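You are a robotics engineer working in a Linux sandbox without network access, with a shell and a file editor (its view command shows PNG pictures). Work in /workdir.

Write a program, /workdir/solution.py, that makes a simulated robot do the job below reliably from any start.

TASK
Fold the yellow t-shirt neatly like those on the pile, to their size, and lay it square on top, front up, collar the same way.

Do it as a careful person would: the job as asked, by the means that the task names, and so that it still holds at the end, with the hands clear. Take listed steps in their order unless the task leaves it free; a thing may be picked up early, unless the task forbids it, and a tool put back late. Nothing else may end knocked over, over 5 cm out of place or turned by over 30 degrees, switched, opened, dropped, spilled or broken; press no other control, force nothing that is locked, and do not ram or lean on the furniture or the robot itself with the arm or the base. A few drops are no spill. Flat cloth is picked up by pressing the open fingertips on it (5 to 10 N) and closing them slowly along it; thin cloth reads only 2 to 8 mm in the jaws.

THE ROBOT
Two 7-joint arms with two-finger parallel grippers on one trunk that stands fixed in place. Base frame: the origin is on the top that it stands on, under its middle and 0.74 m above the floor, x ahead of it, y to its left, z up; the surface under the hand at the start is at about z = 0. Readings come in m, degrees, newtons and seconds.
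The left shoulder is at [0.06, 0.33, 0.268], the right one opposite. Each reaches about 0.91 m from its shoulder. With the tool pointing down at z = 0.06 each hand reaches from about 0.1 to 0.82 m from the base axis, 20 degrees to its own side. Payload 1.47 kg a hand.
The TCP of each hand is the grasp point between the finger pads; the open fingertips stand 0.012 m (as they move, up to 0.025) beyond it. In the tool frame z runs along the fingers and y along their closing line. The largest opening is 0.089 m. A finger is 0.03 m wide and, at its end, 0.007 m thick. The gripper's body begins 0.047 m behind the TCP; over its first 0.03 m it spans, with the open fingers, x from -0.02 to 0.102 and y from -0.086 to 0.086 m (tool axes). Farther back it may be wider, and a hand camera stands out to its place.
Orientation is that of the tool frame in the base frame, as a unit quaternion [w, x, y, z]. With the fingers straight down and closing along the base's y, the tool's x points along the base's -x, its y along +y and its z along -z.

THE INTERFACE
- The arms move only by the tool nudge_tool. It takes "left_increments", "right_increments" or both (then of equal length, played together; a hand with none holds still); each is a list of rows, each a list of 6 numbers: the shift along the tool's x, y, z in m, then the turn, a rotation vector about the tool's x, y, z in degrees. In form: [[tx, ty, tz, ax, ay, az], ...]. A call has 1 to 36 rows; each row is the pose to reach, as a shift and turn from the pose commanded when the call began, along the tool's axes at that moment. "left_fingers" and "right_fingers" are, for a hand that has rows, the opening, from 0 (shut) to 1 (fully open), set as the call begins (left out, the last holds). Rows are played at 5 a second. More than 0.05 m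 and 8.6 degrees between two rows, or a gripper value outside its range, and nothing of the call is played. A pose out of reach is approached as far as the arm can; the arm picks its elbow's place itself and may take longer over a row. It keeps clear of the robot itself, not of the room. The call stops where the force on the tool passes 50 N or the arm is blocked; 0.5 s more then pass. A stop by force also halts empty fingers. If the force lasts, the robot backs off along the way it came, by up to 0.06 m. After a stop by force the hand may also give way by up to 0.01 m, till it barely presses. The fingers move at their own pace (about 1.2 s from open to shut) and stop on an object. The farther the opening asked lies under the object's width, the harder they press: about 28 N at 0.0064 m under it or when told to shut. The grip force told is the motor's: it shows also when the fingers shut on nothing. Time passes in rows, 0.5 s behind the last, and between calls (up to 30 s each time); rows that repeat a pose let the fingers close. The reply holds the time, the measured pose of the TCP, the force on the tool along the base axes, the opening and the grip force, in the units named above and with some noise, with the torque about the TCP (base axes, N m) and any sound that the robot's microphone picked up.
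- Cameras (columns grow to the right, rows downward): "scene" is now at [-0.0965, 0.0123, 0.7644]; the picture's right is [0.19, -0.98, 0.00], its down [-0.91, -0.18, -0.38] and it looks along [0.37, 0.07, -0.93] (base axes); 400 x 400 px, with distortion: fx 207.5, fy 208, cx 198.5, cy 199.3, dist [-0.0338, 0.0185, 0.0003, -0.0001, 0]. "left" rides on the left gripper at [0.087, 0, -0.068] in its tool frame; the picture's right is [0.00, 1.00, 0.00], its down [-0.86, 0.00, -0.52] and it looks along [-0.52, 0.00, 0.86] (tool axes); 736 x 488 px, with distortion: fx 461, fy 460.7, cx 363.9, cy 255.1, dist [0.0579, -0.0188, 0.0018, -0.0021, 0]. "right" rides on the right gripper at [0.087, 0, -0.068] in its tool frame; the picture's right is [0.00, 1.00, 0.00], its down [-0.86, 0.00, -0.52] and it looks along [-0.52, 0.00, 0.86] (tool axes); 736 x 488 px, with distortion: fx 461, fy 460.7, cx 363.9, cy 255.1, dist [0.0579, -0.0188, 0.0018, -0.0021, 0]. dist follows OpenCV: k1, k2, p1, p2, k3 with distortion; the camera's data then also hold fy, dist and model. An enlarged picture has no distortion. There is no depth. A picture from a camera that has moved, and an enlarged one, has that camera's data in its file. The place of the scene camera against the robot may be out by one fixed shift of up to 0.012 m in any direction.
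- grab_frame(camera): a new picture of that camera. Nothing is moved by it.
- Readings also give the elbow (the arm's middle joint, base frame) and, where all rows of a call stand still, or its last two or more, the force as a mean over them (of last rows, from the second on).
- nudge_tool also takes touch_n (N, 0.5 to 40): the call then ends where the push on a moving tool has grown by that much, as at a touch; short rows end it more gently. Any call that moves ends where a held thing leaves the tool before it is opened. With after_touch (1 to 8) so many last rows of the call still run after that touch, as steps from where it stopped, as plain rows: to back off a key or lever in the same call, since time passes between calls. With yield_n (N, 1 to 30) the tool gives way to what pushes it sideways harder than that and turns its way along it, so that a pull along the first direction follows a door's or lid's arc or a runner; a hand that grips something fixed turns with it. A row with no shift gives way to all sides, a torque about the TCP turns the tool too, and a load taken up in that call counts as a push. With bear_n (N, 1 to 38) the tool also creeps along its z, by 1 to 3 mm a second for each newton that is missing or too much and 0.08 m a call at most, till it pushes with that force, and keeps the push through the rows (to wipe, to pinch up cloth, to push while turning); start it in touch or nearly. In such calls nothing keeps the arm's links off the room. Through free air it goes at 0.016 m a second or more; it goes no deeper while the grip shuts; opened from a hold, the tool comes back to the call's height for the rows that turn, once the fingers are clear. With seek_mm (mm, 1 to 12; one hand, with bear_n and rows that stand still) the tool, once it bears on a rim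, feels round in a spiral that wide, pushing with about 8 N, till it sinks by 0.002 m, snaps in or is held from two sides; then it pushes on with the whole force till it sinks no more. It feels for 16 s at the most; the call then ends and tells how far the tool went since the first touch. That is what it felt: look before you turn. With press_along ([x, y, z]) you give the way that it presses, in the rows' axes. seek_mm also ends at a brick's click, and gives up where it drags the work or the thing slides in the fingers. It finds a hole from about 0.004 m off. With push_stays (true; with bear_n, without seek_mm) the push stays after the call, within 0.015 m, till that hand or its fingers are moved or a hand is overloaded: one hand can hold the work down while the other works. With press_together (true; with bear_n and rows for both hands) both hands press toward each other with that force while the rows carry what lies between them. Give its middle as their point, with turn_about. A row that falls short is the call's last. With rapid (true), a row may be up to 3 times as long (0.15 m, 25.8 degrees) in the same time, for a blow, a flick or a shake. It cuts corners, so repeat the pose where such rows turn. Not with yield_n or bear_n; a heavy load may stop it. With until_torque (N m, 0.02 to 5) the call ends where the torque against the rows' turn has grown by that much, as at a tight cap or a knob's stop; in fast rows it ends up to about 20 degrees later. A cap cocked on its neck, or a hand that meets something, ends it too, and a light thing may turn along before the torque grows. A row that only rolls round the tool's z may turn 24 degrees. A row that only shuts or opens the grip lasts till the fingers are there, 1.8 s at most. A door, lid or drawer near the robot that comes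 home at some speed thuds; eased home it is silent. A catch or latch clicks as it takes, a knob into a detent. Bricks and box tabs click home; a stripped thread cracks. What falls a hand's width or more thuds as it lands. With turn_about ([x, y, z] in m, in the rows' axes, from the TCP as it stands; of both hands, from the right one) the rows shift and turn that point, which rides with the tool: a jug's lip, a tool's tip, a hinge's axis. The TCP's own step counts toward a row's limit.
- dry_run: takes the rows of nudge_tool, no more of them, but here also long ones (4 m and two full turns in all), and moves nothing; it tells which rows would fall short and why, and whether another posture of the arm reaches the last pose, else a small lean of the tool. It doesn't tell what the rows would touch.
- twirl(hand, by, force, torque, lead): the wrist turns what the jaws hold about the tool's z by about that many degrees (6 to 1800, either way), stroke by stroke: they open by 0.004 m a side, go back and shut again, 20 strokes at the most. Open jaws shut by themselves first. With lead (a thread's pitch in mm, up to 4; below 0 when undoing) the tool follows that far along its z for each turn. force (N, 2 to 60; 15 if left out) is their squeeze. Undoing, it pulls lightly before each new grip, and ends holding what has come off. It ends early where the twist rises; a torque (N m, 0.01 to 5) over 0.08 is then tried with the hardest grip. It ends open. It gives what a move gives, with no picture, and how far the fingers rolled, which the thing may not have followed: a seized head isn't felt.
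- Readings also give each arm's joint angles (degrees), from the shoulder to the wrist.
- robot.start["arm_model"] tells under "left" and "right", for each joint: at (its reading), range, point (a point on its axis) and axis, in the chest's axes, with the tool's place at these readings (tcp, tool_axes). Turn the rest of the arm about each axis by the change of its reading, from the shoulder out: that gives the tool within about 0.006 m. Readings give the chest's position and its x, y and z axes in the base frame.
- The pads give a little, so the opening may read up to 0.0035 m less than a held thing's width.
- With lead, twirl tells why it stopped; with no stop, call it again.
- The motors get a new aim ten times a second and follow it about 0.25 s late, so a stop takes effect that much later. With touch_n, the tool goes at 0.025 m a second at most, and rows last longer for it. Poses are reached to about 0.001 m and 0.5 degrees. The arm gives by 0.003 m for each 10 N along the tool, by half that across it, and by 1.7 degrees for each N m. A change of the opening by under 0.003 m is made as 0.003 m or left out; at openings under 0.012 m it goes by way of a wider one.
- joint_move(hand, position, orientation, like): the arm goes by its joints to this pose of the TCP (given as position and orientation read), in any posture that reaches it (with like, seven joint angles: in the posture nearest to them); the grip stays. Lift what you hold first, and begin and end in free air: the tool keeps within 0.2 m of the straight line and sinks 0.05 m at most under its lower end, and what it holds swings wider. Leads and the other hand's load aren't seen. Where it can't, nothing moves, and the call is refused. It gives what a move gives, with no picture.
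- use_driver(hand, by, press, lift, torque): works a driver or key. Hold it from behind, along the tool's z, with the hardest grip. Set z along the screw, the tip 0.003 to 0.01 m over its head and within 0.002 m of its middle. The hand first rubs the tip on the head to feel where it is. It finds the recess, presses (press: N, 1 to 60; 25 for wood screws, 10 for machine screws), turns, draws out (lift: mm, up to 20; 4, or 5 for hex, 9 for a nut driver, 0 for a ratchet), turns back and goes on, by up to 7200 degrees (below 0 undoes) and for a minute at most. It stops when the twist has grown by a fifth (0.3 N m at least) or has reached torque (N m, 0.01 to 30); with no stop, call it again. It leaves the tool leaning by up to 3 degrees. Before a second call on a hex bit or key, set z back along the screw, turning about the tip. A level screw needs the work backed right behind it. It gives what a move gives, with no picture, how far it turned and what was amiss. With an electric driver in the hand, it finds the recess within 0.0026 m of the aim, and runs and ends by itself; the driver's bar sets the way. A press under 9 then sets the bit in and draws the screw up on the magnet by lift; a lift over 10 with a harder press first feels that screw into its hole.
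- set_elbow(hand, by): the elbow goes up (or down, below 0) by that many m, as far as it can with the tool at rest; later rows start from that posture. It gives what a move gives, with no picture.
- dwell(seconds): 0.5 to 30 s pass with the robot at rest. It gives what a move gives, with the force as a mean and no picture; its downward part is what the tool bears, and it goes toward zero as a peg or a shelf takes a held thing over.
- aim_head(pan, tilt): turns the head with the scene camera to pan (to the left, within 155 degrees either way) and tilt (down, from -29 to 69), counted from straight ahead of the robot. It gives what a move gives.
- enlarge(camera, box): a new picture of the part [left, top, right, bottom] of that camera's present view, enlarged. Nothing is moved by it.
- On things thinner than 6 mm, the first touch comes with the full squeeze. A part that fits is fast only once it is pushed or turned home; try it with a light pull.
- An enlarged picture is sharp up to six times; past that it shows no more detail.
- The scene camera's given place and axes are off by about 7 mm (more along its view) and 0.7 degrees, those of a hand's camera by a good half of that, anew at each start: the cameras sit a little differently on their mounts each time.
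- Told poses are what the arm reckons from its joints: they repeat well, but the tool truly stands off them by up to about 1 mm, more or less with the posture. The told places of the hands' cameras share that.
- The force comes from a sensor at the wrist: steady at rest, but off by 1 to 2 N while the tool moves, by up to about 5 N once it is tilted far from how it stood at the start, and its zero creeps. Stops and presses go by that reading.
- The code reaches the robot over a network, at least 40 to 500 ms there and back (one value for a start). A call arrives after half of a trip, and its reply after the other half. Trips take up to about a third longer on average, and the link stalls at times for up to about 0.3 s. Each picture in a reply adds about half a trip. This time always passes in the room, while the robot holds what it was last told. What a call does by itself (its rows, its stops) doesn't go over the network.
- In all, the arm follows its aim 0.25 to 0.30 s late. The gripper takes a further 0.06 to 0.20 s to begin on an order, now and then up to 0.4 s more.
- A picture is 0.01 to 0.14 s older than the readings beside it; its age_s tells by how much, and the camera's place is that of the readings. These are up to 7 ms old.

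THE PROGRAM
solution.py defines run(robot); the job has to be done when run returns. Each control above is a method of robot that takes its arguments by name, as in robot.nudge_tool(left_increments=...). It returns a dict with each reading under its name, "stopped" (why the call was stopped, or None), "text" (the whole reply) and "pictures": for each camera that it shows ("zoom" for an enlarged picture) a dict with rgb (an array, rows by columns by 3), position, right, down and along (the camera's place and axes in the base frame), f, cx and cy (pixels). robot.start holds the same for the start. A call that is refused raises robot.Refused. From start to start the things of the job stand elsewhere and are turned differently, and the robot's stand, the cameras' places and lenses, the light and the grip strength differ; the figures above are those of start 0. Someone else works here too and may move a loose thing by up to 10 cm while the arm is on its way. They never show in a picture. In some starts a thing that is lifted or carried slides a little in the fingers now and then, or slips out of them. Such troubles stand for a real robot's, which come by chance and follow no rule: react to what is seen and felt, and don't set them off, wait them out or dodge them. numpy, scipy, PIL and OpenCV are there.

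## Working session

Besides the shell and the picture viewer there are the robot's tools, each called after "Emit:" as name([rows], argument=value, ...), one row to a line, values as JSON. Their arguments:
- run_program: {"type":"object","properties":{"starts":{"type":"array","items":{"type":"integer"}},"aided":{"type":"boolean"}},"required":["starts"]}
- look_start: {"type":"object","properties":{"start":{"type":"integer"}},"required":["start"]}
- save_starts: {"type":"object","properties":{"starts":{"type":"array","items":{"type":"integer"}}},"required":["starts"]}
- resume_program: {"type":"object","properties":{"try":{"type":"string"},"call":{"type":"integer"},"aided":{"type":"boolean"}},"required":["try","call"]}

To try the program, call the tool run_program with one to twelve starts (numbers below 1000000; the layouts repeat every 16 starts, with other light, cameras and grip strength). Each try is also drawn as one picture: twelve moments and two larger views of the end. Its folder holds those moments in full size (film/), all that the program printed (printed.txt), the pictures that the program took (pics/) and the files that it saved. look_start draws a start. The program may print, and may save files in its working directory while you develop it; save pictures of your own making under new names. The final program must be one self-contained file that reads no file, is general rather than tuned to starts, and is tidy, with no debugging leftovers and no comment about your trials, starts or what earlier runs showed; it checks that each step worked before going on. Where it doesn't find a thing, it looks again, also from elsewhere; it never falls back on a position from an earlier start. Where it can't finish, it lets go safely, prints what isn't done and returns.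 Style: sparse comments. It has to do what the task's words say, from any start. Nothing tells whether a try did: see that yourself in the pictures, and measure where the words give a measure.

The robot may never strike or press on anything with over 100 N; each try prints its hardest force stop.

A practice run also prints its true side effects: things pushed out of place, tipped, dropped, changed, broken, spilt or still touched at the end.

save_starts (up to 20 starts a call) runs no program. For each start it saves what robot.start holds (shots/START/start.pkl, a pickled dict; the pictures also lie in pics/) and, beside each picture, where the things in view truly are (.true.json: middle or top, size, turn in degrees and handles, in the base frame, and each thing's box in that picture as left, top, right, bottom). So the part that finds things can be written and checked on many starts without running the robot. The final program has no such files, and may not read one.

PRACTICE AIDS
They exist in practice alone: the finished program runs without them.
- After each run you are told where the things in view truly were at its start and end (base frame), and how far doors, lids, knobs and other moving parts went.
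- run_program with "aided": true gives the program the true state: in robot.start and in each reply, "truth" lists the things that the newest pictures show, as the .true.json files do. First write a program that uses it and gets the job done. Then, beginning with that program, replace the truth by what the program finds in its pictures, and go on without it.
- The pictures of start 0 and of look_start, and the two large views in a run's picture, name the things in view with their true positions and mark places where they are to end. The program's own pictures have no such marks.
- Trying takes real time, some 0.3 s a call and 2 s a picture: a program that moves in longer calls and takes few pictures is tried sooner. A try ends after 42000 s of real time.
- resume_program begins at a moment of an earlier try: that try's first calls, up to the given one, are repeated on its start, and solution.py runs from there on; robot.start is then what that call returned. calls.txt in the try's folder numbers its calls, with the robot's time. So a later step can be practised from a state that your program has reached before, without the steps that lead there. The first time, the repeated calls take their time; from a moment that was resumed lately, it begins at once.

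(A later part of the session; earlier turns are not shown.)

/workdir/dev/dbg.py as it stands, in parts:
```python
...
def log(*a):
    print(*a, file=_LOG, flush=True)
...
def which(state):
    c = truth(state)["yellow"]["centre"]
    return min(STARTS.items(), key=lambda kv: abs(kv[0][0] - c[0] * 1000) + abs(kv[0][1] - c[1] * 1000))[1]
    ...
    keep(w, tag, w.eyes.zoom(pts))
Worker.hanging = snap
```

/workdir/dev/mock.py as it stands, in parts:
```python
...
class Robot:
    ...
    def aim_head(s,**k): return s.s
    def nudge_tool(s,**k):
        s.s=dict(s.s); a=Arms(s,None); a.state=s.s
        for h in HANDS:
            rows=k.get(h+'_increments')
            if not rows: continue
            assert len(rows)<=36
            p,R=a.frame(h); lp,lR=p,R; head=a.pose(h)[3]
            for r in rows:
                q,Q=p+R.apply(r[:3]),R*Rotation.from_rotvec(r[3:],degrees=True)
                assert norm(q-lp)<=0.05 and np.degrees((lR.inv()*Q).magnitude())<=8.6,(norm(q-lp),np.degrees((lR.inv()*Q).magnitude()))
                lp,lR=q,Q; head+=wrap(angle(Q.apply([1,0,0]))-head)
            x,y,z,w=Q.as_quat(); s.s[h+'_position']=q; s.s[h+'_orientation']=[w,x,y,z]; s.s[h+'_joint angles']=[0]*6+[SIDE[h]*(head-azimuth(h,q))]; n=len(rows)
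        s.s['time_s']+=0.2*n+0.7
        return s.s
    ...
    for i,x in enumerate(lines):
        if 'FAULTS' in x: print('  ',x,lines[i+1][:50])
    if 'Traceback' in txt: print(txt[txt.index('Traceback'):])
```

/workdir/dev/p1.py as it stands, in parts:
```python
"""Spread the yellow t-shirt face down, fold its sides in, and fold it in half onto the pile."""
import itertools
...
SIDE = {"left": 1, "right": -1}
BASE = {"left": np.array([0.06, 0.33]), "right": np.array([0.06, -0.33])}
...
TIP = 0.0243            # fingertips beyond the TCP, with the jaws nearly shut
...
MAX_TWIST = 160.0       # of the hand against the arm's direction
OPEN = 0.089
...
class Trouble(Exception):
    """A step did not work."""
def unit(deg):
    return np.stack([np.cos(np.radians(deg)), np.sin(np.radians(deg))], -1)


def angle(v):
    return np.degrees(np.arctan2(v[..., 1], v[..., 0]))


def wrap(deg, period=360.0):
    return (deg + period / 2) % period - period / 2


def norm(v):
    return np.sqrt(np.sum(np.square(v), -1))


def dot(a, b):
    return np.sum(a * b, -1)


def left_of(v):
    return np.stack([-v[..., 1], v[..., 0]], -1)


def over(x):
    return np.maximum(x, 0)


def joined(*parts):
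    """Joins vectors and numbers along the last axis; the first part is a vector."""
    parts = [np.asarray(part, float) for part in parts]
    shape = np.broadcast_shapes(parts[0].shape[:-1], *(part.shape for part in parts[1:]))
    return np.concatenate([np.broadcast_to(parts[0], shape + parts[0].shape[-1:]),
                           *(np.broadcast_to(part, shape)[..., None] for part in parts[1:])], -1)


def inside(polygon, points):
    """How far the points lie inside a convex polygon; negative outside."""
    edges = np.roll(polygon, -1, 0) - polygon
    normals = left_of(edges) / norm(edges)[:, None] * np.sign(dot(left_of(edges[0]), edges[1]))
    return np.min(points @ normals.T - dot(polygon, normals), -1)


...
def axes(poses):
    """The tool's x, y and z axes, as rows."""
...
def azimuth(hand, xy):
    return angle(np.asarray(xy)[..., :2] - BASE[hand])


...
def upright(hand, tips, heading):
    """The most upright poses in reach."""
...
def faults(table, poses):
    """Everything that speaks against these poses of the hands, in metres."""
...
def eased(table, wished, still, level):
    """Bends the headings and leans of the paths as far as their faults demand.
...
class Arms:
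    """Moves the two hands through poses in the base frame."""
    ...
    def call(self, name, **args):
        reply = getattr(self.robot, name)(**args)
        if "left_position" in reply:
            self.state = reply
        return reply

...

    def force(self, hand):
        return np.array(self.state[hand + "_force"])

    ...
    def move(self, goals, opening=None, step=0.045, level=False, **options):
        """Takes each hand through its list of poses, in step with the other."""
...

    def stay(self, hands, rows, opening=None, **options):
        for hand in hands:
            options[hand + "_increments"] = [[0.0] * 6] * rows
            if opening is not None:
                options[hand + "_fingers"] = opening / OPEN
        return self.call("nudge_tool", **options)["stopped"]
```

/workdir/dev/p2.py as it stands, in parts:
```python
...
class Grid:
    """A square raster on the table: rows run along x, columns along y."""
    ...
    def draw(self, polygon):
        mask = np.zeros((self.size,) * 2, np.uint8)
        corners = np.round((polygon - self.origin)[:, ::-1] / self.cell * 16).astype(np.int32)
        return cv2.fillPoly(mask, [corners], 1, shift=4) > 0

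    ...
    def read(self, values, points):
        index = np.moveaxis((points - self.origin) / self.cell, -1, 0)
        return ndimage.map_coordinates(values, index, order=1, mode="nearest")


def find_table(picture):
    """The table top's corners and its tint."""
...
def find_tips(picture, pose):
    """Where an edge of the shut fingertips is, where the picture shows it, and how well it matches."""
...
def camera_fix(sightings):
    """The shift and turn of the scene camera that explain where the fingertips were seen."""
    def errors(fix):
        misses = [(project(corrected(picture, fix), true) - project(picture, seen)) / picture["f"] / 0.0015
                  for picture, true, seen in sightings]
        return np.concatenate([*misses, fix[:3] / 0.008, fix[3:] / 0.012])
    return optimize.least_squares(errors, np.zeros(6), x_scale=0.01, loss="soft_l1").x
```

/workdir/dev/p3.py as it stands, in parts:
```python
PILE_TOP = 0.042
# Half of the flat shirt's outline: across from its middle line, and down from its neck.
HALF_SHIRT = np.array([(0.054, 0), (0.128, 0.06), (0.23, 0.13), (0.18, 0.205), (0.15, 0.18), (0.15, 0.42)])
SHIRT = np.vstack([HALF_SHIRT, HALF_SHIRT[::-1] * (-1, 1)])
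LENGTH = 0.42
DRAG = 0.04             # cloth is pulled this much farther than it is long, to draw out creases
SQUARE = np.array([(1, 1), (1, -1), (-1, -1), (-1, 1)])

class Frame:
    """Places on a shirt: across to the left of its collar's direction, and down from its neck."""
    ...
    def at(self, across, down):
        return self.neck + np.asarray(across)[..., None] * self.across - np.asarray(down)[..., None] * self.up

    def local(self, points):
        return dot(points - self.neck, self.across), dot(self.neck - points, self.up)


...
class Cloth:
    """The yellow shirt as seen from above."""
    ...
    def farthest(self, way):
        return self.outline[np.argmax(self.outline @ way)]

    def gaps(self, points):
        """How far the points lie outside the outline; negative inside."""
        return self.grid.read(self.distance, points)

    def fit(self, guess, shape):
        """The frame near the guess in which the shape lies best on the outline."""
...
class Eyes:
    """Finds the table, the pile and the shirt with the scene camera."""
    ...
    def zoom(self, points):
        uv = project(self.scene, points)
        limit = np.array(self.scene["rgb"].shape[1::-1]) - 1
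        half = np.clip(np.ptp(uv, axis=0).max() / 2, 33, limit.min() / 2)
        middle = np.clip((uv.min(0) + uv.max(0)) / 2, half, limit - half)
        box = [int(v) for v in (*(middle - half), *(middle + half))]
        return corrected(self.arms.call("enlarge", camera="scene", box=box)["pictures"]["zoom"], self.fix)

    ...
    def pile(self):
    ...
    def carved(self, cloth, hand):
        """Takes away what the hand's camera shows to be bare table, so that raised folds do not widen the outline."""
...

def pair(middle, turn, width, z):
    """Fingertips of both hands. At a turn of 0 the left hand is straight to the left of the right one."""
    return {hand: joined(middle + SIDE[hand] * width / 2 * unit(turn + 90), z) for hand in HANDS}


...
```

```bash
cd /workdir/dev; mkdir -p old; cp p1.py p3.py p4.py mock.py ghost.py old/
python3 - <<'E'
s=open('p1.py').read()
s=s.replace('"""Spread the yellow t-shirt face down, fold its sides in, and fold it in half onto the pile."""','"""Spread the yellow t-shirt front up, tuck its sides under, and lay it on the pile folded in half."""')
s=s.replace('''    def stay(self, hands''','''    def travel(self, hand, pose):
        """Takes an empty hand through free air, and ends with the elbow at its highest."""
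        ends = np.array([self.pose(hand), pose])
        ways, reach = np.linspace(*azimuth(hand, ends), 12), np.linspace(*norm(ends[:, :2] - BASE[hand]), 12)
        arc = np.linspace(*ends, 12)
        arc[:, :2] = BASE[hand] + reach[:, None] * unit(ways)
        risk = faults(self.table, {name: arc if name == hand else np.tile(self.pose(name), (12, 1)) for name in HANDS}).sum(-1)
        if risk.max() < risk[[0, -1]].max() + 0.005:
            frame = axes(pose)
            x, y, z, w = Rotation.from_matrix(frame.T).as_quat()
            like = [-SIDE[hand] * ways[-1], -20, 0, 120, 0, 80, SIDE[hand] * (pose[3] - ways[-1])]
            try:
                return self.call("joint_move", hand=hand, position=(pose[:3] - TIP * frame[2]).tolist(),
                                 orientation=[w, x, y, z], like=like)["stopped"]
            except self.robot.Refused:
                pass
        return self.move({hand: [pose]})

    def stay(self, hands''')
s=s.replace('''    def force(self, hand):''','''    def squeeze(self, hand):
        return self.state[hand + "_grip_force"]

    def force(self, hand):''')
open('p1.py','w').write(s)

s=open('p3.py').read()
s=s[:s.index('def pair(')]
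s=s.replace('''HALF_SHIRT = np.array([(0.054, 0), (0.128, 0.06), (0.23, 0.13), (0.18, 0.205), (0.15, 0.18), (0.15, 0.42)])
SHIRT = np.vstack([HALF_SHIRT, HALF_SHIRT[::-1] * (-1, 1)])
LENGTH = 0.42
DRAG = 0.04             # cloth is pulled this much farther than it is long, to draw out creases
''','''HALF_SHIRT = np.array([(0.054, 0), (0.13, 0.04), (0.225, 0.1), (0.19, 0.175), (0.155, 0.17), (0.155, 0.435)])
SHIRT = np.vstack([HALF_SHIRT, HALF_SHIRT[::-1] * (-1, 1)])
STRIP = np.array([(0.054, 0), (0.09, 0.02), (0.09, 0.435), (-0.09, 0.435), (-0.09, 0.02), (-0.054, 0)])
''')
s+='''# A line is [x, y, z of the middle between the fingertips, turn, width].
# At a turn of 0 the left hand is straight to the left of the right one.

def line_between(left, right, z):
    return joined((left + right) / 2, z, wrap(angle(left - right) - 90), norm(left - right))


def tips_of(line):
    half = line[..., 4:] / 2 * unit(line[..., 3] + 90)
    return {hand: joined(line[..., :2] + SIDE[hand] * half, line[..., 2]) for hand in HANDS}


def lines_along(frame, facing, width, path):
    """Lines across the frame at each (down, z). With a facing of 1, the left hand is on the frame's left."""
    return [joined(frame.at(0, down), z, wrap(frame.heading + 90 * (facing - 1)), width) for down, z in path]


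def within_twist(hand, tips, heading):
    way = azimuth(hand, tips)
    return way + np.clip(heading - way, -MAX_TWIST, MAX_TWIST)


def grips(table, lines, skew=0):
    """The four ways to pinch at the first line with the jaws closing across it, and what each costs on all lines.

    A way is each hand's heading against the line's turn; its camera points outward or inward.
    """
    offsets, cost = {}, 0
    for k, line in enumerate(lines):
        line, poses = line[..., None, :], {}
        for (hand, tips), flips in zip(tips_of(line).items(), ([0, 0, 180, 180], [0, 180, 0, 180])):
            if k == 0:
                way = azimuth(hand, tips) - line[..., 3]
                offsets[hand] = way + wrap(90 + skew + np.array(flips) - way)
            pose = poses[hand] = upright(hand, tips, offsets[hand] + line[..., 3])
            own, other = norm(tips[..., :2] - BASE[hand]), norm(tips[..., :2] - BASE[hand] * (1, -1))
            cramp = over(own - 0.6) + 3 * over(0.28 - own) + 5 * over(0.32 - other) + 5 * over(0.22 - norm(tips[..., :2]))
            uneven = abs(dot(pose[..., 4:], left_of(unit(pose[..., 3])))) * (k in (0, len(lines) - 1))
            cost = cost + 0.02 * cramp + 1e-4 * norm(pose[..., 4:]) + 1e-3 * uneven
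            cost = cost + 1e-4 * over(abs(pose[..., 3] - azimuth(hand, tips)) - 130)
        cost = cost + faults(table, poses).sum(-1) + 2e-4 * over(abs(line[..., 3]) - 60)
    return offsets, cost


def crowding(table, pile, points):
    """How far cloth at these points would come too near the table's edge, the pile or the robot."""
    posts = np.array([BASE["left"], BASE["right"], (0.02, 0)])
    room = np.min([inside(table, points), -inside(pile.corners, points) - 0.01, points[..., 0] - 0.04,
                   norm(points[..., None, :] - posts).min(-1) - 0.07], (0, -1))
    return 2 * over(0.012 - room) + 0.15 * over(0.05 - room)


def placements(table, pile, footprint):
    """Frames in which the footprint (across, down) fits on the table, and their crowding."""
    rim = np.concatenate(np.linspace(footprint, np.roll(footprint, -1, 0), 3, endpoint=False))
    points = np.concatenate([rim, (rim[::3] + footprint.mean(0)) / 2, [footprint.mean(0)]])
    x, y, heading = np.mgrid[0.06:0.8:0.02, -0.6:0.61:0.02, -180:180:10].reshape(3, -1)
    keep = inside(table, joined(x[:, None], y)) > 0
    neck, heading = joined(x[:, None], y)[keep], heading[keep]
    cost = crowding(table, pile, Frame(neck[:, None], heading[:, None]).at(*points.T))
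    best = np.argsort(cost)[:max(np.sum(cost < 0.02), 1000)]
    return Frame(neck[best], heading[best]), cost[best]


def either_order(table, a, b):
    """The cost of pinching at two points, with the better choice of hands."""
    return np.minimum(*(grips(table, [line_between(*ends, 0)])[1].min(-1) for ends in ((a, b), (b, a))))


class Plan:
    """Which hand pinches where and how it is turned, and the frame in which the hands then lay the cloth.

    The frame's neck is where the hands end, and its heading is the way they travel.
    """

    def __init__(self, cost, line, offsets, frame, facing):
        self.cost, self.line, self.offsets, self.frame, self.facing = cost, line, offsets, frame, facing


def plan_lay(table, spots, lead, path, frames, costs, sequel=None, width=None, skew=0):
    """The best plan to lift the cloth at two spots and lay it in one of the frames.

    The side of the spots to which lead points goes ahead. The sequel gives each frame's cost for the next step.
    """
    plans = []
    for ends in (spots, spots[::-1]):
        line = line_between(*ends, 0)
        facing = np.sign(dot(lead, unit(line[3])))
        keep = np.flatnonzero(abs(wrap(frames.heading + 90 * (facing - 1))) <= 110)
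        if abs(line[3]) > 120 or not len(keep):
            continue
        keep = keep[np.argsort(costs[keep], kind="stable")[:4000]]
        lines = lines_along(Frame(frames.neck[keep], frames.heading[keep]), facing, width or line[4], path)
        offsets, cost = grips(table, [line, *lines], skew)
        cost = cost + (costs[keep] + 0.01 * norm(lines[0][:, :2] - line[:2]) + 3e-5 * abs(lines[0][:, 3] - line[3]))[:, None]
        short = np.argsort(cost.min(-1))[:1000]
        keep, cost = keep[short], cost[short]
        if sequel:
            cost = cost + sequel(Frame(frames.neck[keep], frames.heading[keep]))[:, None]
        best, way = np.unravel_index(np.argmin(cost), cost.shape)
        frame = Frame(frames.neck[keep[best]], frames.heading[keep[best]])
        plans.append(Plan(cost[best, way], line, {hand: offsets[hand][way] for hand in HANDS}, frame, facing))
    if not plans:
        raise Trouble("the hands cannot lay the cloth from there")
    return min(plans, key=lambda plan: plan.cost)
'''
open('p3.py','w').write(s)
E
cat > p4.py <<'E'


class Worker:
    """The steps of the job."""

    def __init__(self, robot):
        table, wood = find_table(robot.start["pictures"]["scene"])
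        self.arms = Arms(robot, table)
        self.eyes = Eyes(self.arms)
        self.eyes.wood = wood
        self.pile = None
        self.held = {}

    @property
    def table(self):
        return self.arms.table

    def go(self, goals, **options):
        self.check_arrival(goals, self.arms.move(goals, **options))

    def check_arrival(self, goals, stopped):
        miss = max(norm(self.arms.pose(hand)[:3] - way[-1][:3]) for hand, way in goals.items())
        if miss > 0.02:
            raise Trouble(f"a hand fell short by {miss:.2f} m: {stopped}")

    def travel(self, poses):
        """Moves the empty hands one after the other, first the one that has room."""
        def blocked(hand):
            return faults(self.table, {name: poses[name] if name == hand else self.arms.pose(name) for name in HANDS})[-1]

        for hand in sorted(poses, key=blocked):
            if norm((self.arms.pose(hand) - poses[hand]) * (1, 1, 1, 1e-3, 1e-3, 1e-3)) > 0.005:
                self.check_arrival({hand: [poses[hand]]}, self.arms.travel(hand, poses[hand]))

    def park(self, opening=None):
        """Takes the hands up and out of the camera's way."""
        lifted, parked = {}, {}
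        for hand in HANDS:
            ways = -SIDE[hand] * np.arange(0, 60, 5)
            spots = BASE[hand] + 0.34 * unit(ways)
            best = np.argmax(np.minimum(inside(self.table, spots), 0.15))
            pose = self.arms.pose(hand)
            pose[2] = max(pose[2], 0.15)
            lifted[hand] = [pose]
            parked[hand] = joined(spots[best], 0.33, np.clip(pose[3], ways[best] - 90, ways[best] + 90), 0, 0)
        self.arms.move(lifted, opening=opening)
        self.travel(parked)

    def look(self):
        self.eyes.look()
        self.pile = self.eyes.pile()
        return self.eyes.cloth()

    def set_up(self):
        """Finds the table, and the scene camera's true place from where it sees the fingertips."""
        self.arms.call("aim_head", pan=0, tilt=60)
        self.park(opening=0)
        self.eyes.look()
        eye, middle, sightings = self.eyes.scene["position"][:2], self.table.mean(0), []
        for x, y in ((0.46, 0.28), (0.24, 0.13), (0.42, 0.12)):
            goals = {}
            for hand in HANDS:
                spots = np.linspace((x, SIDE[hand] * y), middle, 20)
                spot = spots[np.argmax(np.minimum(inside(self.table, spots), 0.16))]
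                goals[hand] = [joined(spot, 0.14, angle(spot - eye), *(-25 * unit(angle(spot - eye))))]
            self.arms.move(goals)
            for hand in HANDS:
                pose = self.arms.pose(hand)
                picture = self.eyes.zoom(pose[None, :3])
                *points, match = find_tips(picture, pose)
                if match > 0.85:
                    sightings.append((picture, *points))
            if len(sightings) >= 4:
                break
        self.eyes.fix = camera_fix(sightings)
        self.park(opening=OPEN)
        self.eyes.look()
        self.arms.table, self.eyes.wood = find_table(self.eyes.scene)

    def look_behind(self, cloth):
        """Looks back at the cloth from its far side with a hand's camera."""
        way = angle(cloth.centre - self.eyes.scene["position"][:2])
        views = [(hand, upright(hand, joined(cloth.centre + 0.12 * unit(way + turn), 0.27), way + turn), turn)
                 for hand in HANDS for turn in (0, -30, 30)]
        hand, pose, _ = min(views, key=lambda v: faults(self.table, {v[0]: v[1]}).sum() + 1e-4 * abs(v[2])
                            + 1e-3 * norm(v[1][4:]) + 0.01 * norm(v[1][:2] - BASE[v[0]]))
        self.travel({hand: pose})
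        return self.eyes.carved(cloth, hand)

    def press_and_shut(self, hands, force):
        arms = self.arms
        for _ in range(4):
            arms.stay(hands, 3, bear_n=force)
            if min(arms.force(hand)[2] for hand in hands) > 0.6 * force:
                break
        for _ in range(3):
            arms.stay(hands, 1, 0, bear_n=force)
            if min(map(arms.squeeze, hands)) > 12:
                break

    def pinch(self, plan, z, opening, least, force=6, bends=(0, 0), retry=(0, 0)):
        """Presses the open fingertips on the cloth and shuts them, again where they hold less than the least."""
        arms = self.arms
        low = {hand: joined(tips[:2], z, plan.offsets[hand] + plan.line[3] + bend, 0, 0)[None]
               for (hand, tips), bend in zip(tips_of(plan.line).items(), bends)}
        low = {hand: path[0] for hand, path in eased(self.table, low, {}, True).items()}
        self.travel({hand: pose + (0, 0, 0.11, 0, 0, 0) for hand, pose in low.items()})
        self.go({hand: [low[hand]] for hand in HANDS}, opening=opening, level=True, step=0.02)
        self.press_and_shut(HANDS, force)
        thin = [hand for hand in HANDS if arms.width(hand) < least]
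        if thin:
            arms.stay(thin, 1, opening + 0.01, bear_n=2)
            arms.move({hand: [low[hand] + (0, 0, 0.01, 0, 0, 0), low[hand] + (*retry, 0, 0, 0, 0)] for hand in thin}, step=0.02)
            self.press_and_shut(thin, force + 3)
        self.held = {hand: arms.pose(hand)[3] - self.line()[3] for hand in HANDS}
        self.check_hold()

    def line(self):
        left, right = (self.arms.pose(hand) for hand in HANDS)
        return line_between(left[:2], right[:2], (left[2] + right[2]) / 2)

    def check_hold(self):
        if any(self.arms.width(hand) < 0.001 for hand in self.held):
            raise Trouble("the cloth is not in the fingers")

    def carry(self, lines, leans=None, **options):
        """Takes the held cloth through the lines. The hands turn with them."""
        leans = np.zeros((len(lines), 2)) if leans is None else leans
        keys = np.vstack([joined(self.line(), 0, 0), np.hstack([lines, leans])])
        keys = np.concatenate([np.linspace(a, b, 2 + int(abs(b[3] - a[3]) / 6.4))[1:] for a, b in zip(keys, keys[1:])])
        goals = {hand: list(joined(tips, within_twist(hand, tips, self.held[hand] + keys[:, 3]), *keys[:, 5:].T))
                 for hand, tips in tips_of(keys[:, :5]).items()}
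        if "touch_n" in options:
            self.arms.move(goals, **options)
        else:
            self.go(goals, **options)
        self.check_hold()

    def lift(self, toward, high, line):
        """Peels the held cloth off the table toward a point, and takes it to the line at that height."""
        now = self.line()
        way = toward - now[:2]
        self.carry([joined(now[:2] + 0.5 * way, 0.5 * high, *now[3:]), joined(toward, high, *now[3:]),
                    joined(line[:2], high, *line[3:])], step=0.035)

    def let_go(self, away=(0, 0, 0), opening=0.05):
        hands, self.held = list(self.held), {}
        self.arms.stay(hands, 1, opening)
        if np.any(away):
            self.arms.move({hand: [self.arms.pose(hand) + (*away, 0, 0, 0)] for hand in hands}, step=0.012)
        self.park()

    def hanging(self, tag):
        pass
E
cat > e7.py <<'E'

#      hem: closing, opening | sides: opening, tilt, deep | pile: opening, tilt
VAR = {0: ("perp", .04, .04, 0, 0, .05, 0), 13: ("along", .04, .05, 30, 1, .06, 20), 15: ("perp", .05, .035, 30, 0, .045, 20),
       1: ("perp", .04, .04, 30, 0, .05, 40), 2: ("along", .04, .04, 0, 1, .06, 40), 3: ("along", .03, .05, 30, 0, .05, 25),
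       4: ("perp", .05, .05, 0, 0, .06, 0), 5: ("along", .05, .03, 30, 1, .045, 40), 6: ("perp", .035, .04, 30, 1, .055, 25),
       7: ("along", .04, .04, 15, 0, .05, 25), 8: ("perp", .04, .045, 30, 0, .055, 40), 9: ("along", .04, .035, 0, 0, .04, 25),
       10: ("perp", .04, .04, 30, 0, .05, 25), 11: ("along", .04, .04, 30, 0, .05, 25), 12: ("perp", .04, .04, 30, 0, .05, 25), 14: ("along", .04, .04, 30, 0, .05, 25)}
HALF, FOLD, LENGTH = 0.09, 0.226, 0.435

def see(w, tag, frame=None, shape=None):
    if GHOST and frame is not None:
        g = Grid(frame.at(0, 0.2), 0.4, 0.0015)
        return Cloth(g, g.draw(frame.at(*shape.T)), None)
    cloth = w.look()
    keep(w, tag, w.eyes.last, cloth, pile=(w.pile.neck, w.pile.heading, w.pile.width, w.pile.length), frame=None if frame is None else (frame.neck, frame.heading))
    return cloth

def told(tag, plan):
    log("PLAN", tag, "cost %.3f" % plan.cost, plan.line, {h: int(o) for h, o in plan.offsets.items()}, plan.frame.neck, plan.frame.heading, plan.facing)
    return plan

def edge(cloth, start, way, reach=0.3):
    points = start + np.arange(0, reach, 0.001)[:, None] * way
    return points[np.argmax(cloth.gaps(points) > 0)]

def pile_path(gather):
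    hang = FOLD - gather / 2
    return [(hang + 0.03, PILE_TOP + hang + 0.015), (hang - 0.03, PILE_TOP + hang - 0.02), (0.03, PILE_TOP + 0.038), (0, PILE_TOP + 0.018)]

def job(w, n):
    hemdir, o2, o3, tilt3, deep, o4, tilt4 = VAR[n]
    w.set_up()
    T = w.table
    cloth = see(w, "start")
    cloth = w.look_behind(cloth)
    # cuffs
    ends = cloth.ends()
    inward = np.array([cloth.inward(e) for e in ends])
    spots = ends + 0.015 * inward
    path = [(0.33, 0.32), (0.09, 0.065), (0, 0.012)]
    frames, costs = placements(T, w.pile, np.array([(0.21, -0.02), (0.16, 0.28), (-0.16, 0.28), (-0.21, -0.02)]))
    plan = told("cuffs", plan_lay(T, spots, w.pile.up, path[::2], frames, costs, lambda f: either_order(T, f.at(0.125, 0.22), f.at(-0.125, 0.22)), width=0.42))
    tips = tips_of(plan.line)
    bends = [np.clip(wrap(angle(inward[np.argmin(norm(spots - tips[h][:2]))]) - plan.line[3] - 90, 180), -25, 25) for h in HANDS]
    w.pinch(plan, 0.012, 0.03, 0.0025, bends=bends)
    G = plan.frame
    w.held = plan.offsets
    w.lift(plan.line[:2], 0.36, lines_along(G, plan.facing, plan.line[4], [(0.25, 0)])[0])
    w.carry(lines_along(G, plan.facing, 0.5, [(0.25, 0.36)]), touch_n=2.5)
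    snap(w, "hang cuffs")
    w.carry(lines_along(G, plan.facing, w.line()[4] - 0.01, path), step=0.035)
    w.let_go()
    cloth = see(w, "cuffs laid", G, np.array([(.21, -.02), (.15, .26), (-.15, .26), (-.21, -.02)]))
    # hem
    corners = np.array([cloth.farthest(-G.up + s * 0.7 * G.across) for s in (1, -1)])
    H = Frame(corners.mean(0), angle(corners[0] - corners[1]) - 90)
    half = norm(corners[0] - corners[1]) / 2
    side_in, hem_in = (0.028, 0.012 + o2 / 2 + 0.004) if hemdir == "perp" else (0.012 + o2 / 2, 0.028)
    spots = np.array([edge(cloth, H.at(s * (half - side_in), -0.08), -H.up) + hem_in * H.up for s in (1, -1)])
    hang = LENGTH - hem_in - (o2 / 2 if hemdir == "perp" else 0.012)
    path = [(hang + 0.05, hang + 0.015), (hang - 0.02, hang - 0.03), (0.04, 0.035), (0, 0.018)]
    frames, costs = placements(T, w.pile, (0, hang) - SHIRT)
    def side_grasp(f):
        return np.minimum(*(either_order(T, f.at(s * HALF, hang - 0.04), f.at(s * HALF, hang - 0.41)) for s in (1, -1)))
    plan = told("hem", plan_lay(T, spots, -H.up, path[::3], frames, costs, side_grasp, skew=0 if hemdir == "perp" else 90))
    w.pinch(plan, 0.012, o2, 0.0032, retry=0.008 * H.up)
    width = w.line()[4] - (0 if hemdir == "perp" else o2 - 0.01)
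    lines = lines_along(plan.frame, plan.facing, width, path)
    w.lift(H.at(0, -0.15), hang + 0.06, lines[0])
    w.arms.stay(HANDS, 3)
    snap(w, "hang hem")
    w.carry(lines, step=0.025)
    w.let_go()
    F = Frame(plan.frame.at(0, hang), plan.frame.heading + 180)
    cloth = see(w, "hem laid", F, SHIRT)
    # sides
    E = cloth.fit(F, SHIRT)
    log("fit", E.neck, E.heading)
    panel = 2 * HALF - o3 / 2
    s = [(0.16, panel + 0.16), (0.068, panel + 0.065), (-0.02, panel - 0.005), (0.04, panel - 0.025), (panel - 0.03, 0.04), (panel + 0.01, 0.014)]
    if deep: s[2:4] = [(-0.045, panel - 0.03), (0.03, panel - 0.035)]
    path = [(s[-1][0] - a, z) for a, z in s]
    frames, costs = placements(T, w.pile, np.array([(0.225, -0.025), (0.225, 0.2), (-0.225, 0.2), (-0.225, -0.025)]))
    plans = []
    for side in (1, -1):
        spots = np.array([edge(cloth, E.at(side * HALF, 0.2), E.up) - 0.025 * E.up, edge(cloth, E.at(side * HALF, 0.2), -E.up) + 0.027 * E.up])
        shift = FOLD - E.local(spots.mean(0))[1]
        def fold_grasp(f):
            ends = [f.at(side * shift, back) for back in (0.0, 0.144)]
            hemward = Frame(w.pile.at(0, FOLD - o4 / 2), w.pile.heading + 180)
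            return np.minimum(*(grips(T, [line_between(*ends[::k], 0), *lines_along(hemward, -k * side, 0.144, pile_path(o4)[::3])])[1].min(-1) for k in (1, -1)))
        plans.append((told("side", plan_lay(T, spots, side * E.across, [path[i] for i in (0, 2, 5)], frames, costs, fold_grasp)), side, spots))
    plan, side, spots = min(plans, key=lambda p: p[0].cost)
    w.pinch(plan, 0.012, o3, 0.0032)
    lines = lines_along(plan.frame, plan.facing, w.line()[4] + 0.003, path)
    w.lift(spots.mean(0) - 0.15 * side * E.across, panel + 0.2, lines[0])
    w.arms.stay(HANDS, 3)
    snap(w, "hang side")
    w.carry(lines[:3], step=0.02)
    snap(w, "hang reversal")
    w.carry(lines[3:], leans=np.outer([0, 0.7, 1], -tilt3 * plan.frame.up), step=0.02)
    w.let_go(away=(*(0.04 * plan.frame.up), 0.006), opening=0.025)
    K = Frame(plan.frame.at(-side * E.local(spots.mean(0))[1], HALF - o3 / 2), plan.frame.heading - 90 * side)
    cloth = see(w, "strip", K, STRIP)
    # pile
    E = cloth.fit(K, STRIP)
    u, v = E.local(cloth.outline)
    E = Frame(E.at(0, v[abs(u) < 0.07].min()), E.heading)
    rims = np.array([edge(cloth, E.at(0, FOLD), s * E.across) for s in (1, -1)])
    log("strip", E.neck, E.heading, "width", norm(rims[0] - rims[1]), "length", v.max() - v.min())
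    inset = min(0.022, (norm(rims[0] - rims[1]) - 0.13) / 2)
    spots = rims - np.outer((1, -1), inset * E.across)
    P = w.pile
    path = pile_path(o4)
    plan = told("pile", plan_lay(T, spots, -E.up, path[::3], Frame(P.at(0, FOLD - o4 / 2)[None], np.array([P.heading + 180])), np.zeros(1)))
    w.pinch(plan, 0.016, o4, 0.006, force=8)
    lines = lines_along(plan.frame, plan.facing, w.line()[4], path)
    w.lift(plan.line[:2], PILE_TOP + 0.24, lines[0])
    w.arms.stay(HANDS, 3)
    snap(w, "hang fold")
    w.carry(lines, leans=np.outer([0, 0, 0.8, 1], -tilt4 * plan.frame.up), step=0.02)
    w.let_go(away=(*(0.045 * plan.frame.up), 0.008), opening=0.032)
    if not GHOST:
        w.eyes.look()
        keep(w, "end", w.eyes.zoom(joined(P.at(0, 0.11) + 0.17 * SQUARE, 0.05)), pile=(P.neck, P.heading, P.width, P.length))

def run(robot):
    n = which(robot.start)
    w = Worker(robot)
    log("layout", n, VAR[n])
    try:
        job(w, n)
        print("done")
    except Exception as e:
        log(traceback.format_exc()); print("failed", e)
        if not GHOST:
            w.held = dict.fromkeys(HANDS); w.let_go(); see(w, "failed")
    finally:
        pickle.dump(DATA, open("data.pkl", "wb"))
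E
python3 - <<'E'
s=open('mock.py').read()
s=s.replace("    def nudge_tool(s,**k):","""    def joint_move(s,hand,position,orientation,like):
        s.s=dict(s.s); s.s[hand+'_position']=position; s.s[hand+'_orientation']=orientation; s.s[hand+'_joint angles']=like; s.s['time_s']+=3.5
        return s.s
    def nudge_tool(s,**k):""")
s=s.replace("if 'FAULTS' in x:","if 'PLAN' in x: print('  ',x)\n        if 'FAULTS' in x:")
open('mock.py','w').write(s)
E
cat > ghost.py <<'E'
GHOST = True
_move, _stay = Arms.move, Arms.stay
def gmove(self, goals, opening=None, step=0.045, level=False, **options):
    if options.pop("touch_n", None):
        a, b = goals["left"][-1], goals["right"][-1]; d = (a - b)[:2] / norm((a - b)[:2]) * 0.04
        a[:2] -= d; b[:2] += d
    for way in goals.values():
        for p in way: p[2] = max(p[2], FLOOR)
    return _move(self, goals, opening, 0.045, level, **options)
Arms.move = gmove
Arms.stay = lambda self, hands, rows, opening=None, **o: None
Arms.force = lambda self, hand: np.array([0, 0, 6])
Arms.width = lambda self, hand: 0.008
Worker.check_hold = lambda self: None
def go(self, goals, **options): self.arms.move(goals, **options)
Worker.go = go
snap = lambda *a: None
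E
sed -i 's/^Worker.hanging = snap//' dbg.py
(python3 mock.py e7.py 0 1 2 3 4 5 6 7 > /tmp/a.txt 2>&1 &  python3 mock.py e7.py 8 9 10 11 12 13 14 15 > /tmp/b.txt 2>&1; wait); cat /tmp/a.txt /tmp/b.txt | cut -c1-170
```

```text
done
0 sim 118 cpu 14
   PLAN cuffs cost 0.021 [ 0.259  0.19   0.    43.752  0.215] {'left': -90, 'right': -90} [0.62 0.28] 0.0 1.0
      FAULTS [0.049 0.    0.    0.    0.    0.    0.    0.    0.   ] #7 {'left_fingers': 0.34, 'right_fingers': 0.34} r
   PLAN hem cost 0.026 [0.396 0.28  0.    0.    0.244] {'left': 90, 'right': 89} [0.26 0.16] 160.0 -1.0
      FAULTS [0.    0.    0.    0.005 0.    0.    0.    0.    0.   ] #19 {} rows=20 t=55.7 real=5 
   PLAN side cost 0.160 [ 0.435  0.192  0.    70.038  0.367] {'left': -89, 'right': 89} [0.48 0.1 ] 60.0 1.0
   PLAN side cost 0.146 [ 0.374  0.023  0.    70.038  0.367] {'left': -90, 'right': 90} [ 0.38 -0.06] -120.0 -1.0
   PLAN pile cost 0.142 [  0.415   0.      0.    -29.834   0.138] {'left': 90, 'right': -89} [ 0.129 -0.158] 180.0 -1.0
done
1 sim 128 cpu 16
   PLAN cuffs cost 0.011 [ 0.286  0.035  0.    53.829  0.215] {'left': -89, 'right': -90} [ 0.26 -0.22] -180.0 -1.0
   PLAN hem cost 0.024 [ 0.485 -0.22   0.     0.     0.244] {'left': 90, 'right': 90} [ 0.46 -0.24] -50.0 1.0
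   PLAN side cost 0.192 [ 0.293 -0.181  0.    40.054  0.368] {'left': -90, 'right': 90} [ 0.32 -0.2 ] -150.0 -1.0
   PLAN side cost 0.188 [ 0.431 -0.065  0.    40.054  0.367] {'left': -89, 'right': 90} [ 0.46 -0.1 ] 30.0 1.0
   PLAN pile cost 0.209 [  0.399  -0.134   0.    -60.148   0.138] {'left': 89, 'right': 90} [0.373 0.262] 346.0 1.0
      FAULTS [0.001 0.    0.    0.    0.    0.033 0.    0.    0.   ] #47 {} rows=3 t=111.7 real=29 
      FAULTS [0.    0.    0.    0.    0.    0.035 0.    0.    0.   ] #48 {} rows=18 t=116.0 real=30 
done
2 sim 128 cpu 13
   PLAN cuffs cost 0.012 [ 0.373  0.005  0.    11.327  0.213] {'left': 89, 'right': 89} [ 0.22 -0.24] -180.0 -1.0
   PLAN hem cost 0.026 [ 0.454 -0.24   0.     0.     0.236] {'left': 0, 'right': 0} [ 0.44 -0.3 ] -60.0 1.0
   PLAN side cost 0.198 [ 0.278 -0.199  0.    29.873  0.368] {'left': -89, 'right': 90} [ 0.3  -0.18] -160.0 -1.0
   PLAN side cost 0.195 [ 0.433 -0.109  0.    29.873  0.366] {'left': -90, 'right': 90} [ 0.48 -0.12] 20.0 1.0
   PLAN pile cost 0.214 [  0.414  -0.143   0.    -70.038   0.139] {'left': 90, 'right': 90} [0.384 0.266] 344.0 1.0
      FAULTS [0.001 0.    0.    0.    0.    0.029 0.    0.    0.   ] #47 {} rows=4 t=111.7 real=42 
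      FAULTS [0.    0.    0.    0.    0.    0.031 0.    0.    0.   ] #48 {} rows=20 t=116.4 real=43 
done
3 sim 124 cpu 14
   PLAN cuffs cost 0.008 [ 0.287 -0.122  0.    24.253  0.214] {'left': -89, 'right': -89} [ 0.22 -0.26] -180.0 -1.0
   PLAN hem cost 0.027 [ 0.454 -0.259  0.     0.     0.246] {'left': 0, 'right': 0} [ 0.44 -0.3 ] -50.0 1.0
   PLAN side cost 0.103 [ 0.262 -0.228  0.    40.054  0.368] {'left': -90, 'right': -90} [ 0.28 -0.3 ] -150.0 -1.0
   PLAN side cost 0.083 [ 0.401 -0.113  0.    40.054  0.367] {'left': -90, 'right': 89} [ 0.44 -0.14] 40.0 1.0
   PLAN pile cost 0.080 [  0.389  -0.181   0.    -49.986   0.138] {'left': 90, 'right': -90} [0.425 0.262] 23.0 1.0
done
4 sim 126 cpu 14
   PLAN cuffs cost 0.014 [ 0.244 -0.017  0.    42.131  0.214] {'left': -90, 'right': -90} [ 0.24 -0.22] -180.0 -1.0
   PLAN hem cost 0.024 [ 0.46  -0.22   0.     0.     0.244] {'left': 90, 'right': 90} [ 0.42 -0.26] -60.0 1.0
   PLAN side cost 0.097 [ 0.271 -0.182  0.    29.873  0.368] {'left': -90, 'right': 89} [ 0.32 -0.24] -140.0 -1.0
   PLAN side cost 0.089 [ 0.426 -0.091  0.    29.873  0.366] {'left': -90, 'right': 90} [ 0.44 -0.14] 40.0 1.0
   PLAN pile cost 0.089 [  0.389  -0.181   0.    -49.986   0.138] {'left': 90, 'right': -89} [0.398 0.316] 3.0 1.0
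done
5 sim 125 cpu 12
   PLAN cuffs cost 0.009 [ 0.355  0.058  0.    28.069  0.213] {'left': -89, 'right': -90} [ 0.26 -0.22] -180.0 -1.0
   PLAN hem cost 0.023 [ 0.493 -0.22   0.     0.     0.226] {'left': 0, 'right': 0} [ 0.46 -0.28] -50.0 1.0
   PLAN side cost 0.083 [ 0.282 -0.208  0.    40.054  0.368] {'left': -90, 'right': 89} [ 0.32 -0.24] -140.0 -1.0
   PLAN side cost 0.073 [ 0.421 -0.093  0.    40.054  0.367] {'left': -89, 'right': -89} [ 0.44 -0.14] 40.0 1.0
   PLAN pile cost 0.067 [  0.381  -0.187   0.    -49.986   0.138] {'left': 89, 'right': -90} [0.406 0.41 ] 29.0 1.0
done
6 sim 120 cpu 9
   PLAN cuffs cost 0.026 [ 0.296 -0.147  0.    85.427  0.214] {'left': -89, 'right': -89} [0.52 0.1 ] 40.0 1.0
   PLAN hem cost 0.029 [ 0.345 -0.047  0.    39.498  0.244] {'left': -90, 'right': -90} [ 0.22 -0.16] -130.0 -1.0
   PLAN side cost 0.096 [  0.253   0.019   0.    -39.85    0.367] {'left': -90, 'right': 90} [0.34 0.02] 130.0 -1.0
   PLAN side cost 0.092 [  0.391  -0.096   0.    -39.85    0.368] {'left': -90, 'right': 89} [ 0.46 -0.08] -40.0 1.0
   PLAN pile cost 0.098 [ 0.407 -0.035  0.    49.972  0.138] {'left': -90, 'right': -90} [ 0.337 -0.434] 211.0 -1.0
done
7 sim 124 cpu 6
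   PLAN cuffs cost 0.034 [ 0.198 -0.092  0.    69.957  0.214] {'left': -90, 'right': -90} [0.52 0.1 ] 50.0 1.0
   PLAN hem cost 0.027 [ 0.37  -0.078  0.    50.268  0.236] {'left': 0, 'right': 0} [0.26 0.22] 120.0 -1.0
   PLAN side cost 0.147 [ 0.422  0.118  0.    29.944  0.366] {'left': -90, 'right': -90} [0.48 0.06] 60.0 1.0
   PLAN side cost 0.154 [ 0.266  0.029  0.    29.944  0.366] {'left': -89, 'right': -89} [ 0.38 -0.08] -120.0 -1.0
   PLAN pile cost 0.160 [  0.446  -0.001   0.    -29.834   0.138] {'left': -90, 'right': -89} [ 0.336 -0.407] 243.0 -1.0
done
8 sim 119 cpu 11
   PLAN cuffs cost 0.010 [ 0.303 -0.203  0.    25.786  0.214] {'left': -89, 'right': -89} [ 0.26 -0.28] -180.0 -1.0
   PLAN hem cost 0.047 [ 0.485 -0.279  0.     0.     0.244] {'left': -89, 'right': -90} [ 0.56 -0.16] 10.0 1.0
   PLAN side cost 0.170 [  0.425  -0.275   0.    100.051   0.366] {'left': -90, 'right': -90} [ 0.34 -0.26] -170.0 -1.0
   PLAN side cost 0.146 [  0.394  -0.098   0.    -79.949   0.367] {'left': -90, 'right': 90} [ 0.38 -0.02] 100.0 -1.0
   PLAN pile cost 0.129 [ 0.39  -0.086  0.     9.972  0.138] {'left': 89, 'right': 90} [0.409 0.074] 328.0 1.0
done
9 sim 127 cpu 14
   PLAN cuffs cost 0.027 [ 0.209 -0.176  0.    36.809  0.215] {'left': -90, 'right': -90} [ 0.2  -0.28] -180.0 -1.0
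   PLAN hem cost 0.032 [ 0.433 -0.279  0.     0.     0.236] {'left': 0, 'right': 0} [ 0.42 -0.38] -60.0 1.0
   PLAN side cost 0.184 [ 0.258 -0.279  0.    29.873  0.368] {'left': -90, 'right': -90} [ 0.3  -0.28] -170.0 -1.0
   PLAN side cost 0.174 [ 0.413 -0.189  0.    29.873  0.366] {'left': -90, 'right': 89} [ 0.48 -0.22] 10.0 1.0
   PLAN pile cost 0.185 [  0.409  -0.231   0.    -80.147   0.139] {'left': 90, 'right': 90} [0.326 0.109] 348.0 1.0
      FAULTS [0.013 0.    0.    0.002 0.    0.    0.    0.    0.001] #44 {} rows=14 t=103.8 real=18 
done
10 sim 136 cpu 10
   PLAN cuffs cost 0.018 [ 0.28   0.015  0.    31.94   0.213] {'left': -89, 'right': -90} [ 0.2  -0.28] -180.0 -1.0
   PLAN hem cost 0.041 [ 0.425 -0.279  0.     0.     0.244] {'left': 89, 'right': 90} [ 0.4  -0.26] -60.0 1.0
   PLAN side cost 0.165 [ 0.246 -0.173  0.    29.872  0.368] {'left': -90, 'right': -90} [ 0.26 -0.3 ] -150.0 -1.0
   PLAN side cost 0.149 [ 0.401 -0.083  0.    29.872  0.366] {'left': -89, 'right': -90} [ 0.42 -0.22] 30.0 1.0
      FAULTS [0.    0.    0.    0.    0.    0.    0.    0.005 0.   ] #41 {} rows=2 t=93.1 real=33 
   PLAN pile cost 0.142 [  0.359  -0.255   0.    -60.148   0.138] {'left': 90, 'right': -89} [0.378 0.296] 19.0 1.0
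      FAULTS [0.    0.    0.    0.    0.028 0.    0.    0.    0.   ] #46 {} rows=3 t=106.2 real=33 
      FAULTS [0.    0.    0.    0.    0.028 0.    0.    0.    0.   ] #47 {} rows=11 t=109.1 real=33 
      FAULTS [0.    0.018 0.    0.    0.    0.    0.    0.    0.001] #52 {} rows=7 t=119.4 real=34 
      FAULTS [0.    0.02  0.    0.    0.    0.    0.    0.    0.002] #53 {} rows=17 t=123.5 real=34 
done
11 sim 131 cpu 9
   PLAN cuffs cost 0.017 [ 0.305 -0.011  0.    19.773  0.212] {'left': -90, 'right': -89} [ 0.2  -0.28] -180.0 -1.0
   PLAN hem cost 0.034 [ 0.433 -0.279  0.     0.     0.236] {'left': 0, 'right': 0} [ 0.42 -0.32] -50.0 1.0
   PLAN side cost 0.160 [ 0.242 -0.248  0.    40.054  0.368] {'left': -90, 'right': -90} [ 0.26 -0.3 ] -150.0 -1.0
   PLAN side cost 0.136 [ 0.381 -0.133  0.    40.054  0.367] {'left': -90, 'right': -90} [ 0.42 -0.22] 30.0 1.0
      FAULTS [0.    0.    0.    0.    0.    0.    0.    0.005 0.   ] #40 {} rows=2 t=88.8 real=41 
   PLAN pile cost 0.134 [  0.359  -0.254   0.    -60.148   0.138] {'left': 89, 'right': -90} [0.391 0.329] 2.0 1.0
      FAULTS [0.    0.    0.    0.    0.028 0.    0.    0.    0.   ] #45 {} rows=3 t=101.9 real=41 
      FAULTS [0.    0.    0.    0.    0.028 0.    0.    0.    0.   ] #46 {} rows=11 t=104.8 real=41 
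      FAULTS [0.001 0.    0.    0.    0.    0.014 0.    0.    0.   ] #53 {} rows=3 t=116.1 real=43 
      FAULTS [0.    0.    0.    0.    0.    0.016 0.    0.    0.   ] #54 {} rows=22 t=121.2 real=43 
done
12 sim 134 cpu 13
      FAULTS [0.    0.    0.    0.    0.    0.    0.041 0.    0.   ] #1 {} rows=3 t=1.3 real=44 
   PLAN cuffs cost 0.037 [ 0.266 -0.051  0.    36.301  0.216] {'left': -89, 'right': -90} [ 0.14 -0.32] -180.0 -1.0
      FAULTS [0.    0.    0.    0.    0.001 0.    0.    0.005 0.   ] #14 {} rows=4 t=33.0 real=46 
   PLAN hem cost 0.072 [ 0.366 -0.32   0.     0.     0.244] {'left': 90, 'right': 90} [ 0.34 -0.3 ] -80.0 1.0
   PLAN side cost 0.220 [ 0.225 -0.165  0.     9.904  0.368] {'left': -89, 'right': 89} [ 0.26 -0.36] -170.0 -1.0
   PLAN side cost 0.206 [ 0.402 -0.134  0.     9.904  0.367] {'left': -89, 'right': 90} [ 0.42 -0.34] 10.0 1.0
      FAULTS [0.    0.    0.    0.001 0.    0.    0.    0.005 0.   ] #40 {} rows=2 t=90.0 real=55 
   PLAN pile cost 0.194 [  0.352  -0.351   0.    -80.147   0.139] {'left': 90, 'right': -90} [0.371 0.28 ] 2.0 1.0
      FAULTS [0.005 0.    0.    0.    0.045 0.    0.    0.    0.004] #46 {'left_fingers': 0.56, 'right_fingers': 0.56} 
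      FAULTS [0.    0.008 0.    0.    0.    0.    0.    0.    0.   ] #52 {} rows=4 t=117.6 real=57 
      FAULTS [0.    0.026 0.    0.    0.    0.001 0.    0.    0.   ] #53 {} rows=3 t=118.9 real=57 
      FAULTS [0.    0.03  0.    0.001 0.    0.003 0.    0.    0.   ] #54 {} rows=26 t=124.8 real=57 
done
13 sim 121 cpu 13
   PLAN cuffs cost 0.022 [ 0.21   0.154  0.    48.734  0.216] {'left': -90, 'right': -90} [0.64 0.24] 0.0 1.0
      FAULTS [0.049 0.    0.    0.    0.    0.    0.    0.    0.   ] #7 {'left_fingers': 0.34, 'right_fingers': 0.34} r
   PLAN hem cost 0.029 [0.407 0.24  0.    0.    0.236] {'left': 0, 'right': 180} [0.36 0.34] 120.0 -1.0
   PLAN side cost 0.087 [ 0.522  0.238  0.    29.944  0.366] {'left': -89, 'right': 90} [0.48 0.1 ] 60.0 1.0
   PLAN side cost 0.085 [ 0.366  0.149  0.    29.944  0.366] {'left': -90, 'right': 90} [ 0.38 -0.06] -120.0 -1.0
   PLAN pile cost 0.080 [  0.413  -0.004   0.    -29.834   0.138] {'left': 90, 'right': -89} [ 0.176 -0.158] 180.0 -1.0
done
14 sim 124 cpu 9
   PLAN cuffs cost 0.013 [ 0.287 -0.151  0.    32.799  0.216] {'left': -89, 'right': -89} [ 0.24 -0.32] -180.0 -1.0
   PLAN hem cost 0.032 [ 0.473 -0.32   0.     0.     0.236] {'left': 0, 'right': 0} [ 0.46 -0.4 ] -60.0 1.0
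   PLAN side cost 0.161 [ 0.298 -0.299  0.    29.872  0.368] {'left': -90, 'right': 90} [ 0.32 -0.3 ] -150.0 -1.0
   PLAN side cost 0.144 [ 0.453 -0.209  0.    29.872  0.366] {'left': -89, 'right': -90} [ 0.46 -0.24] 30.0 1.0
   PLAN pile cost 0.154 [  0.399  -0.275   0.    -60.148   0.138] {'left': -90, 'right': -89} [0.356 0.114] 23.0 1.0
done
15 sim 117 cpu 15
   PLAN cuffs cost 0.016 [ 0.292  0.257  0.    30.812  0.214] {'left': 90, 'right': 90} [0.62 0.24] -10.0 1.0
      FAULTS [0.046 0.    0.    0.    0.    0.    0.    0.    0.   ] #7 {'left_fingers': 0.34, 'right_fingers': 0.34} r
   PLAN hem cost 0.036 [  0.403   0.278   0.    -10.309   0.244] {'left': 89, 'right': 89} [0.26 0.24] -180.0 -1.0
   PLAN side cost 0.160 [  0.404   0.33    0.    -90.129   0.367] {'left': 90, 'right': 90} [0.38 0.3 ] 150.0 -1.0
   PLAN side cost 0.114 [  0.403   0.15    0.    -90.129   0.366] {'left': 90, 'right': 90} [0.54 0.22] -30.0 1.0
   PLAN pile cost 0.092 [ 0.478  0.257  0.    59.94   0.138] {'left': 89, 'right': -89} [ 0.175 -0.073] 196.0 -1.0
```

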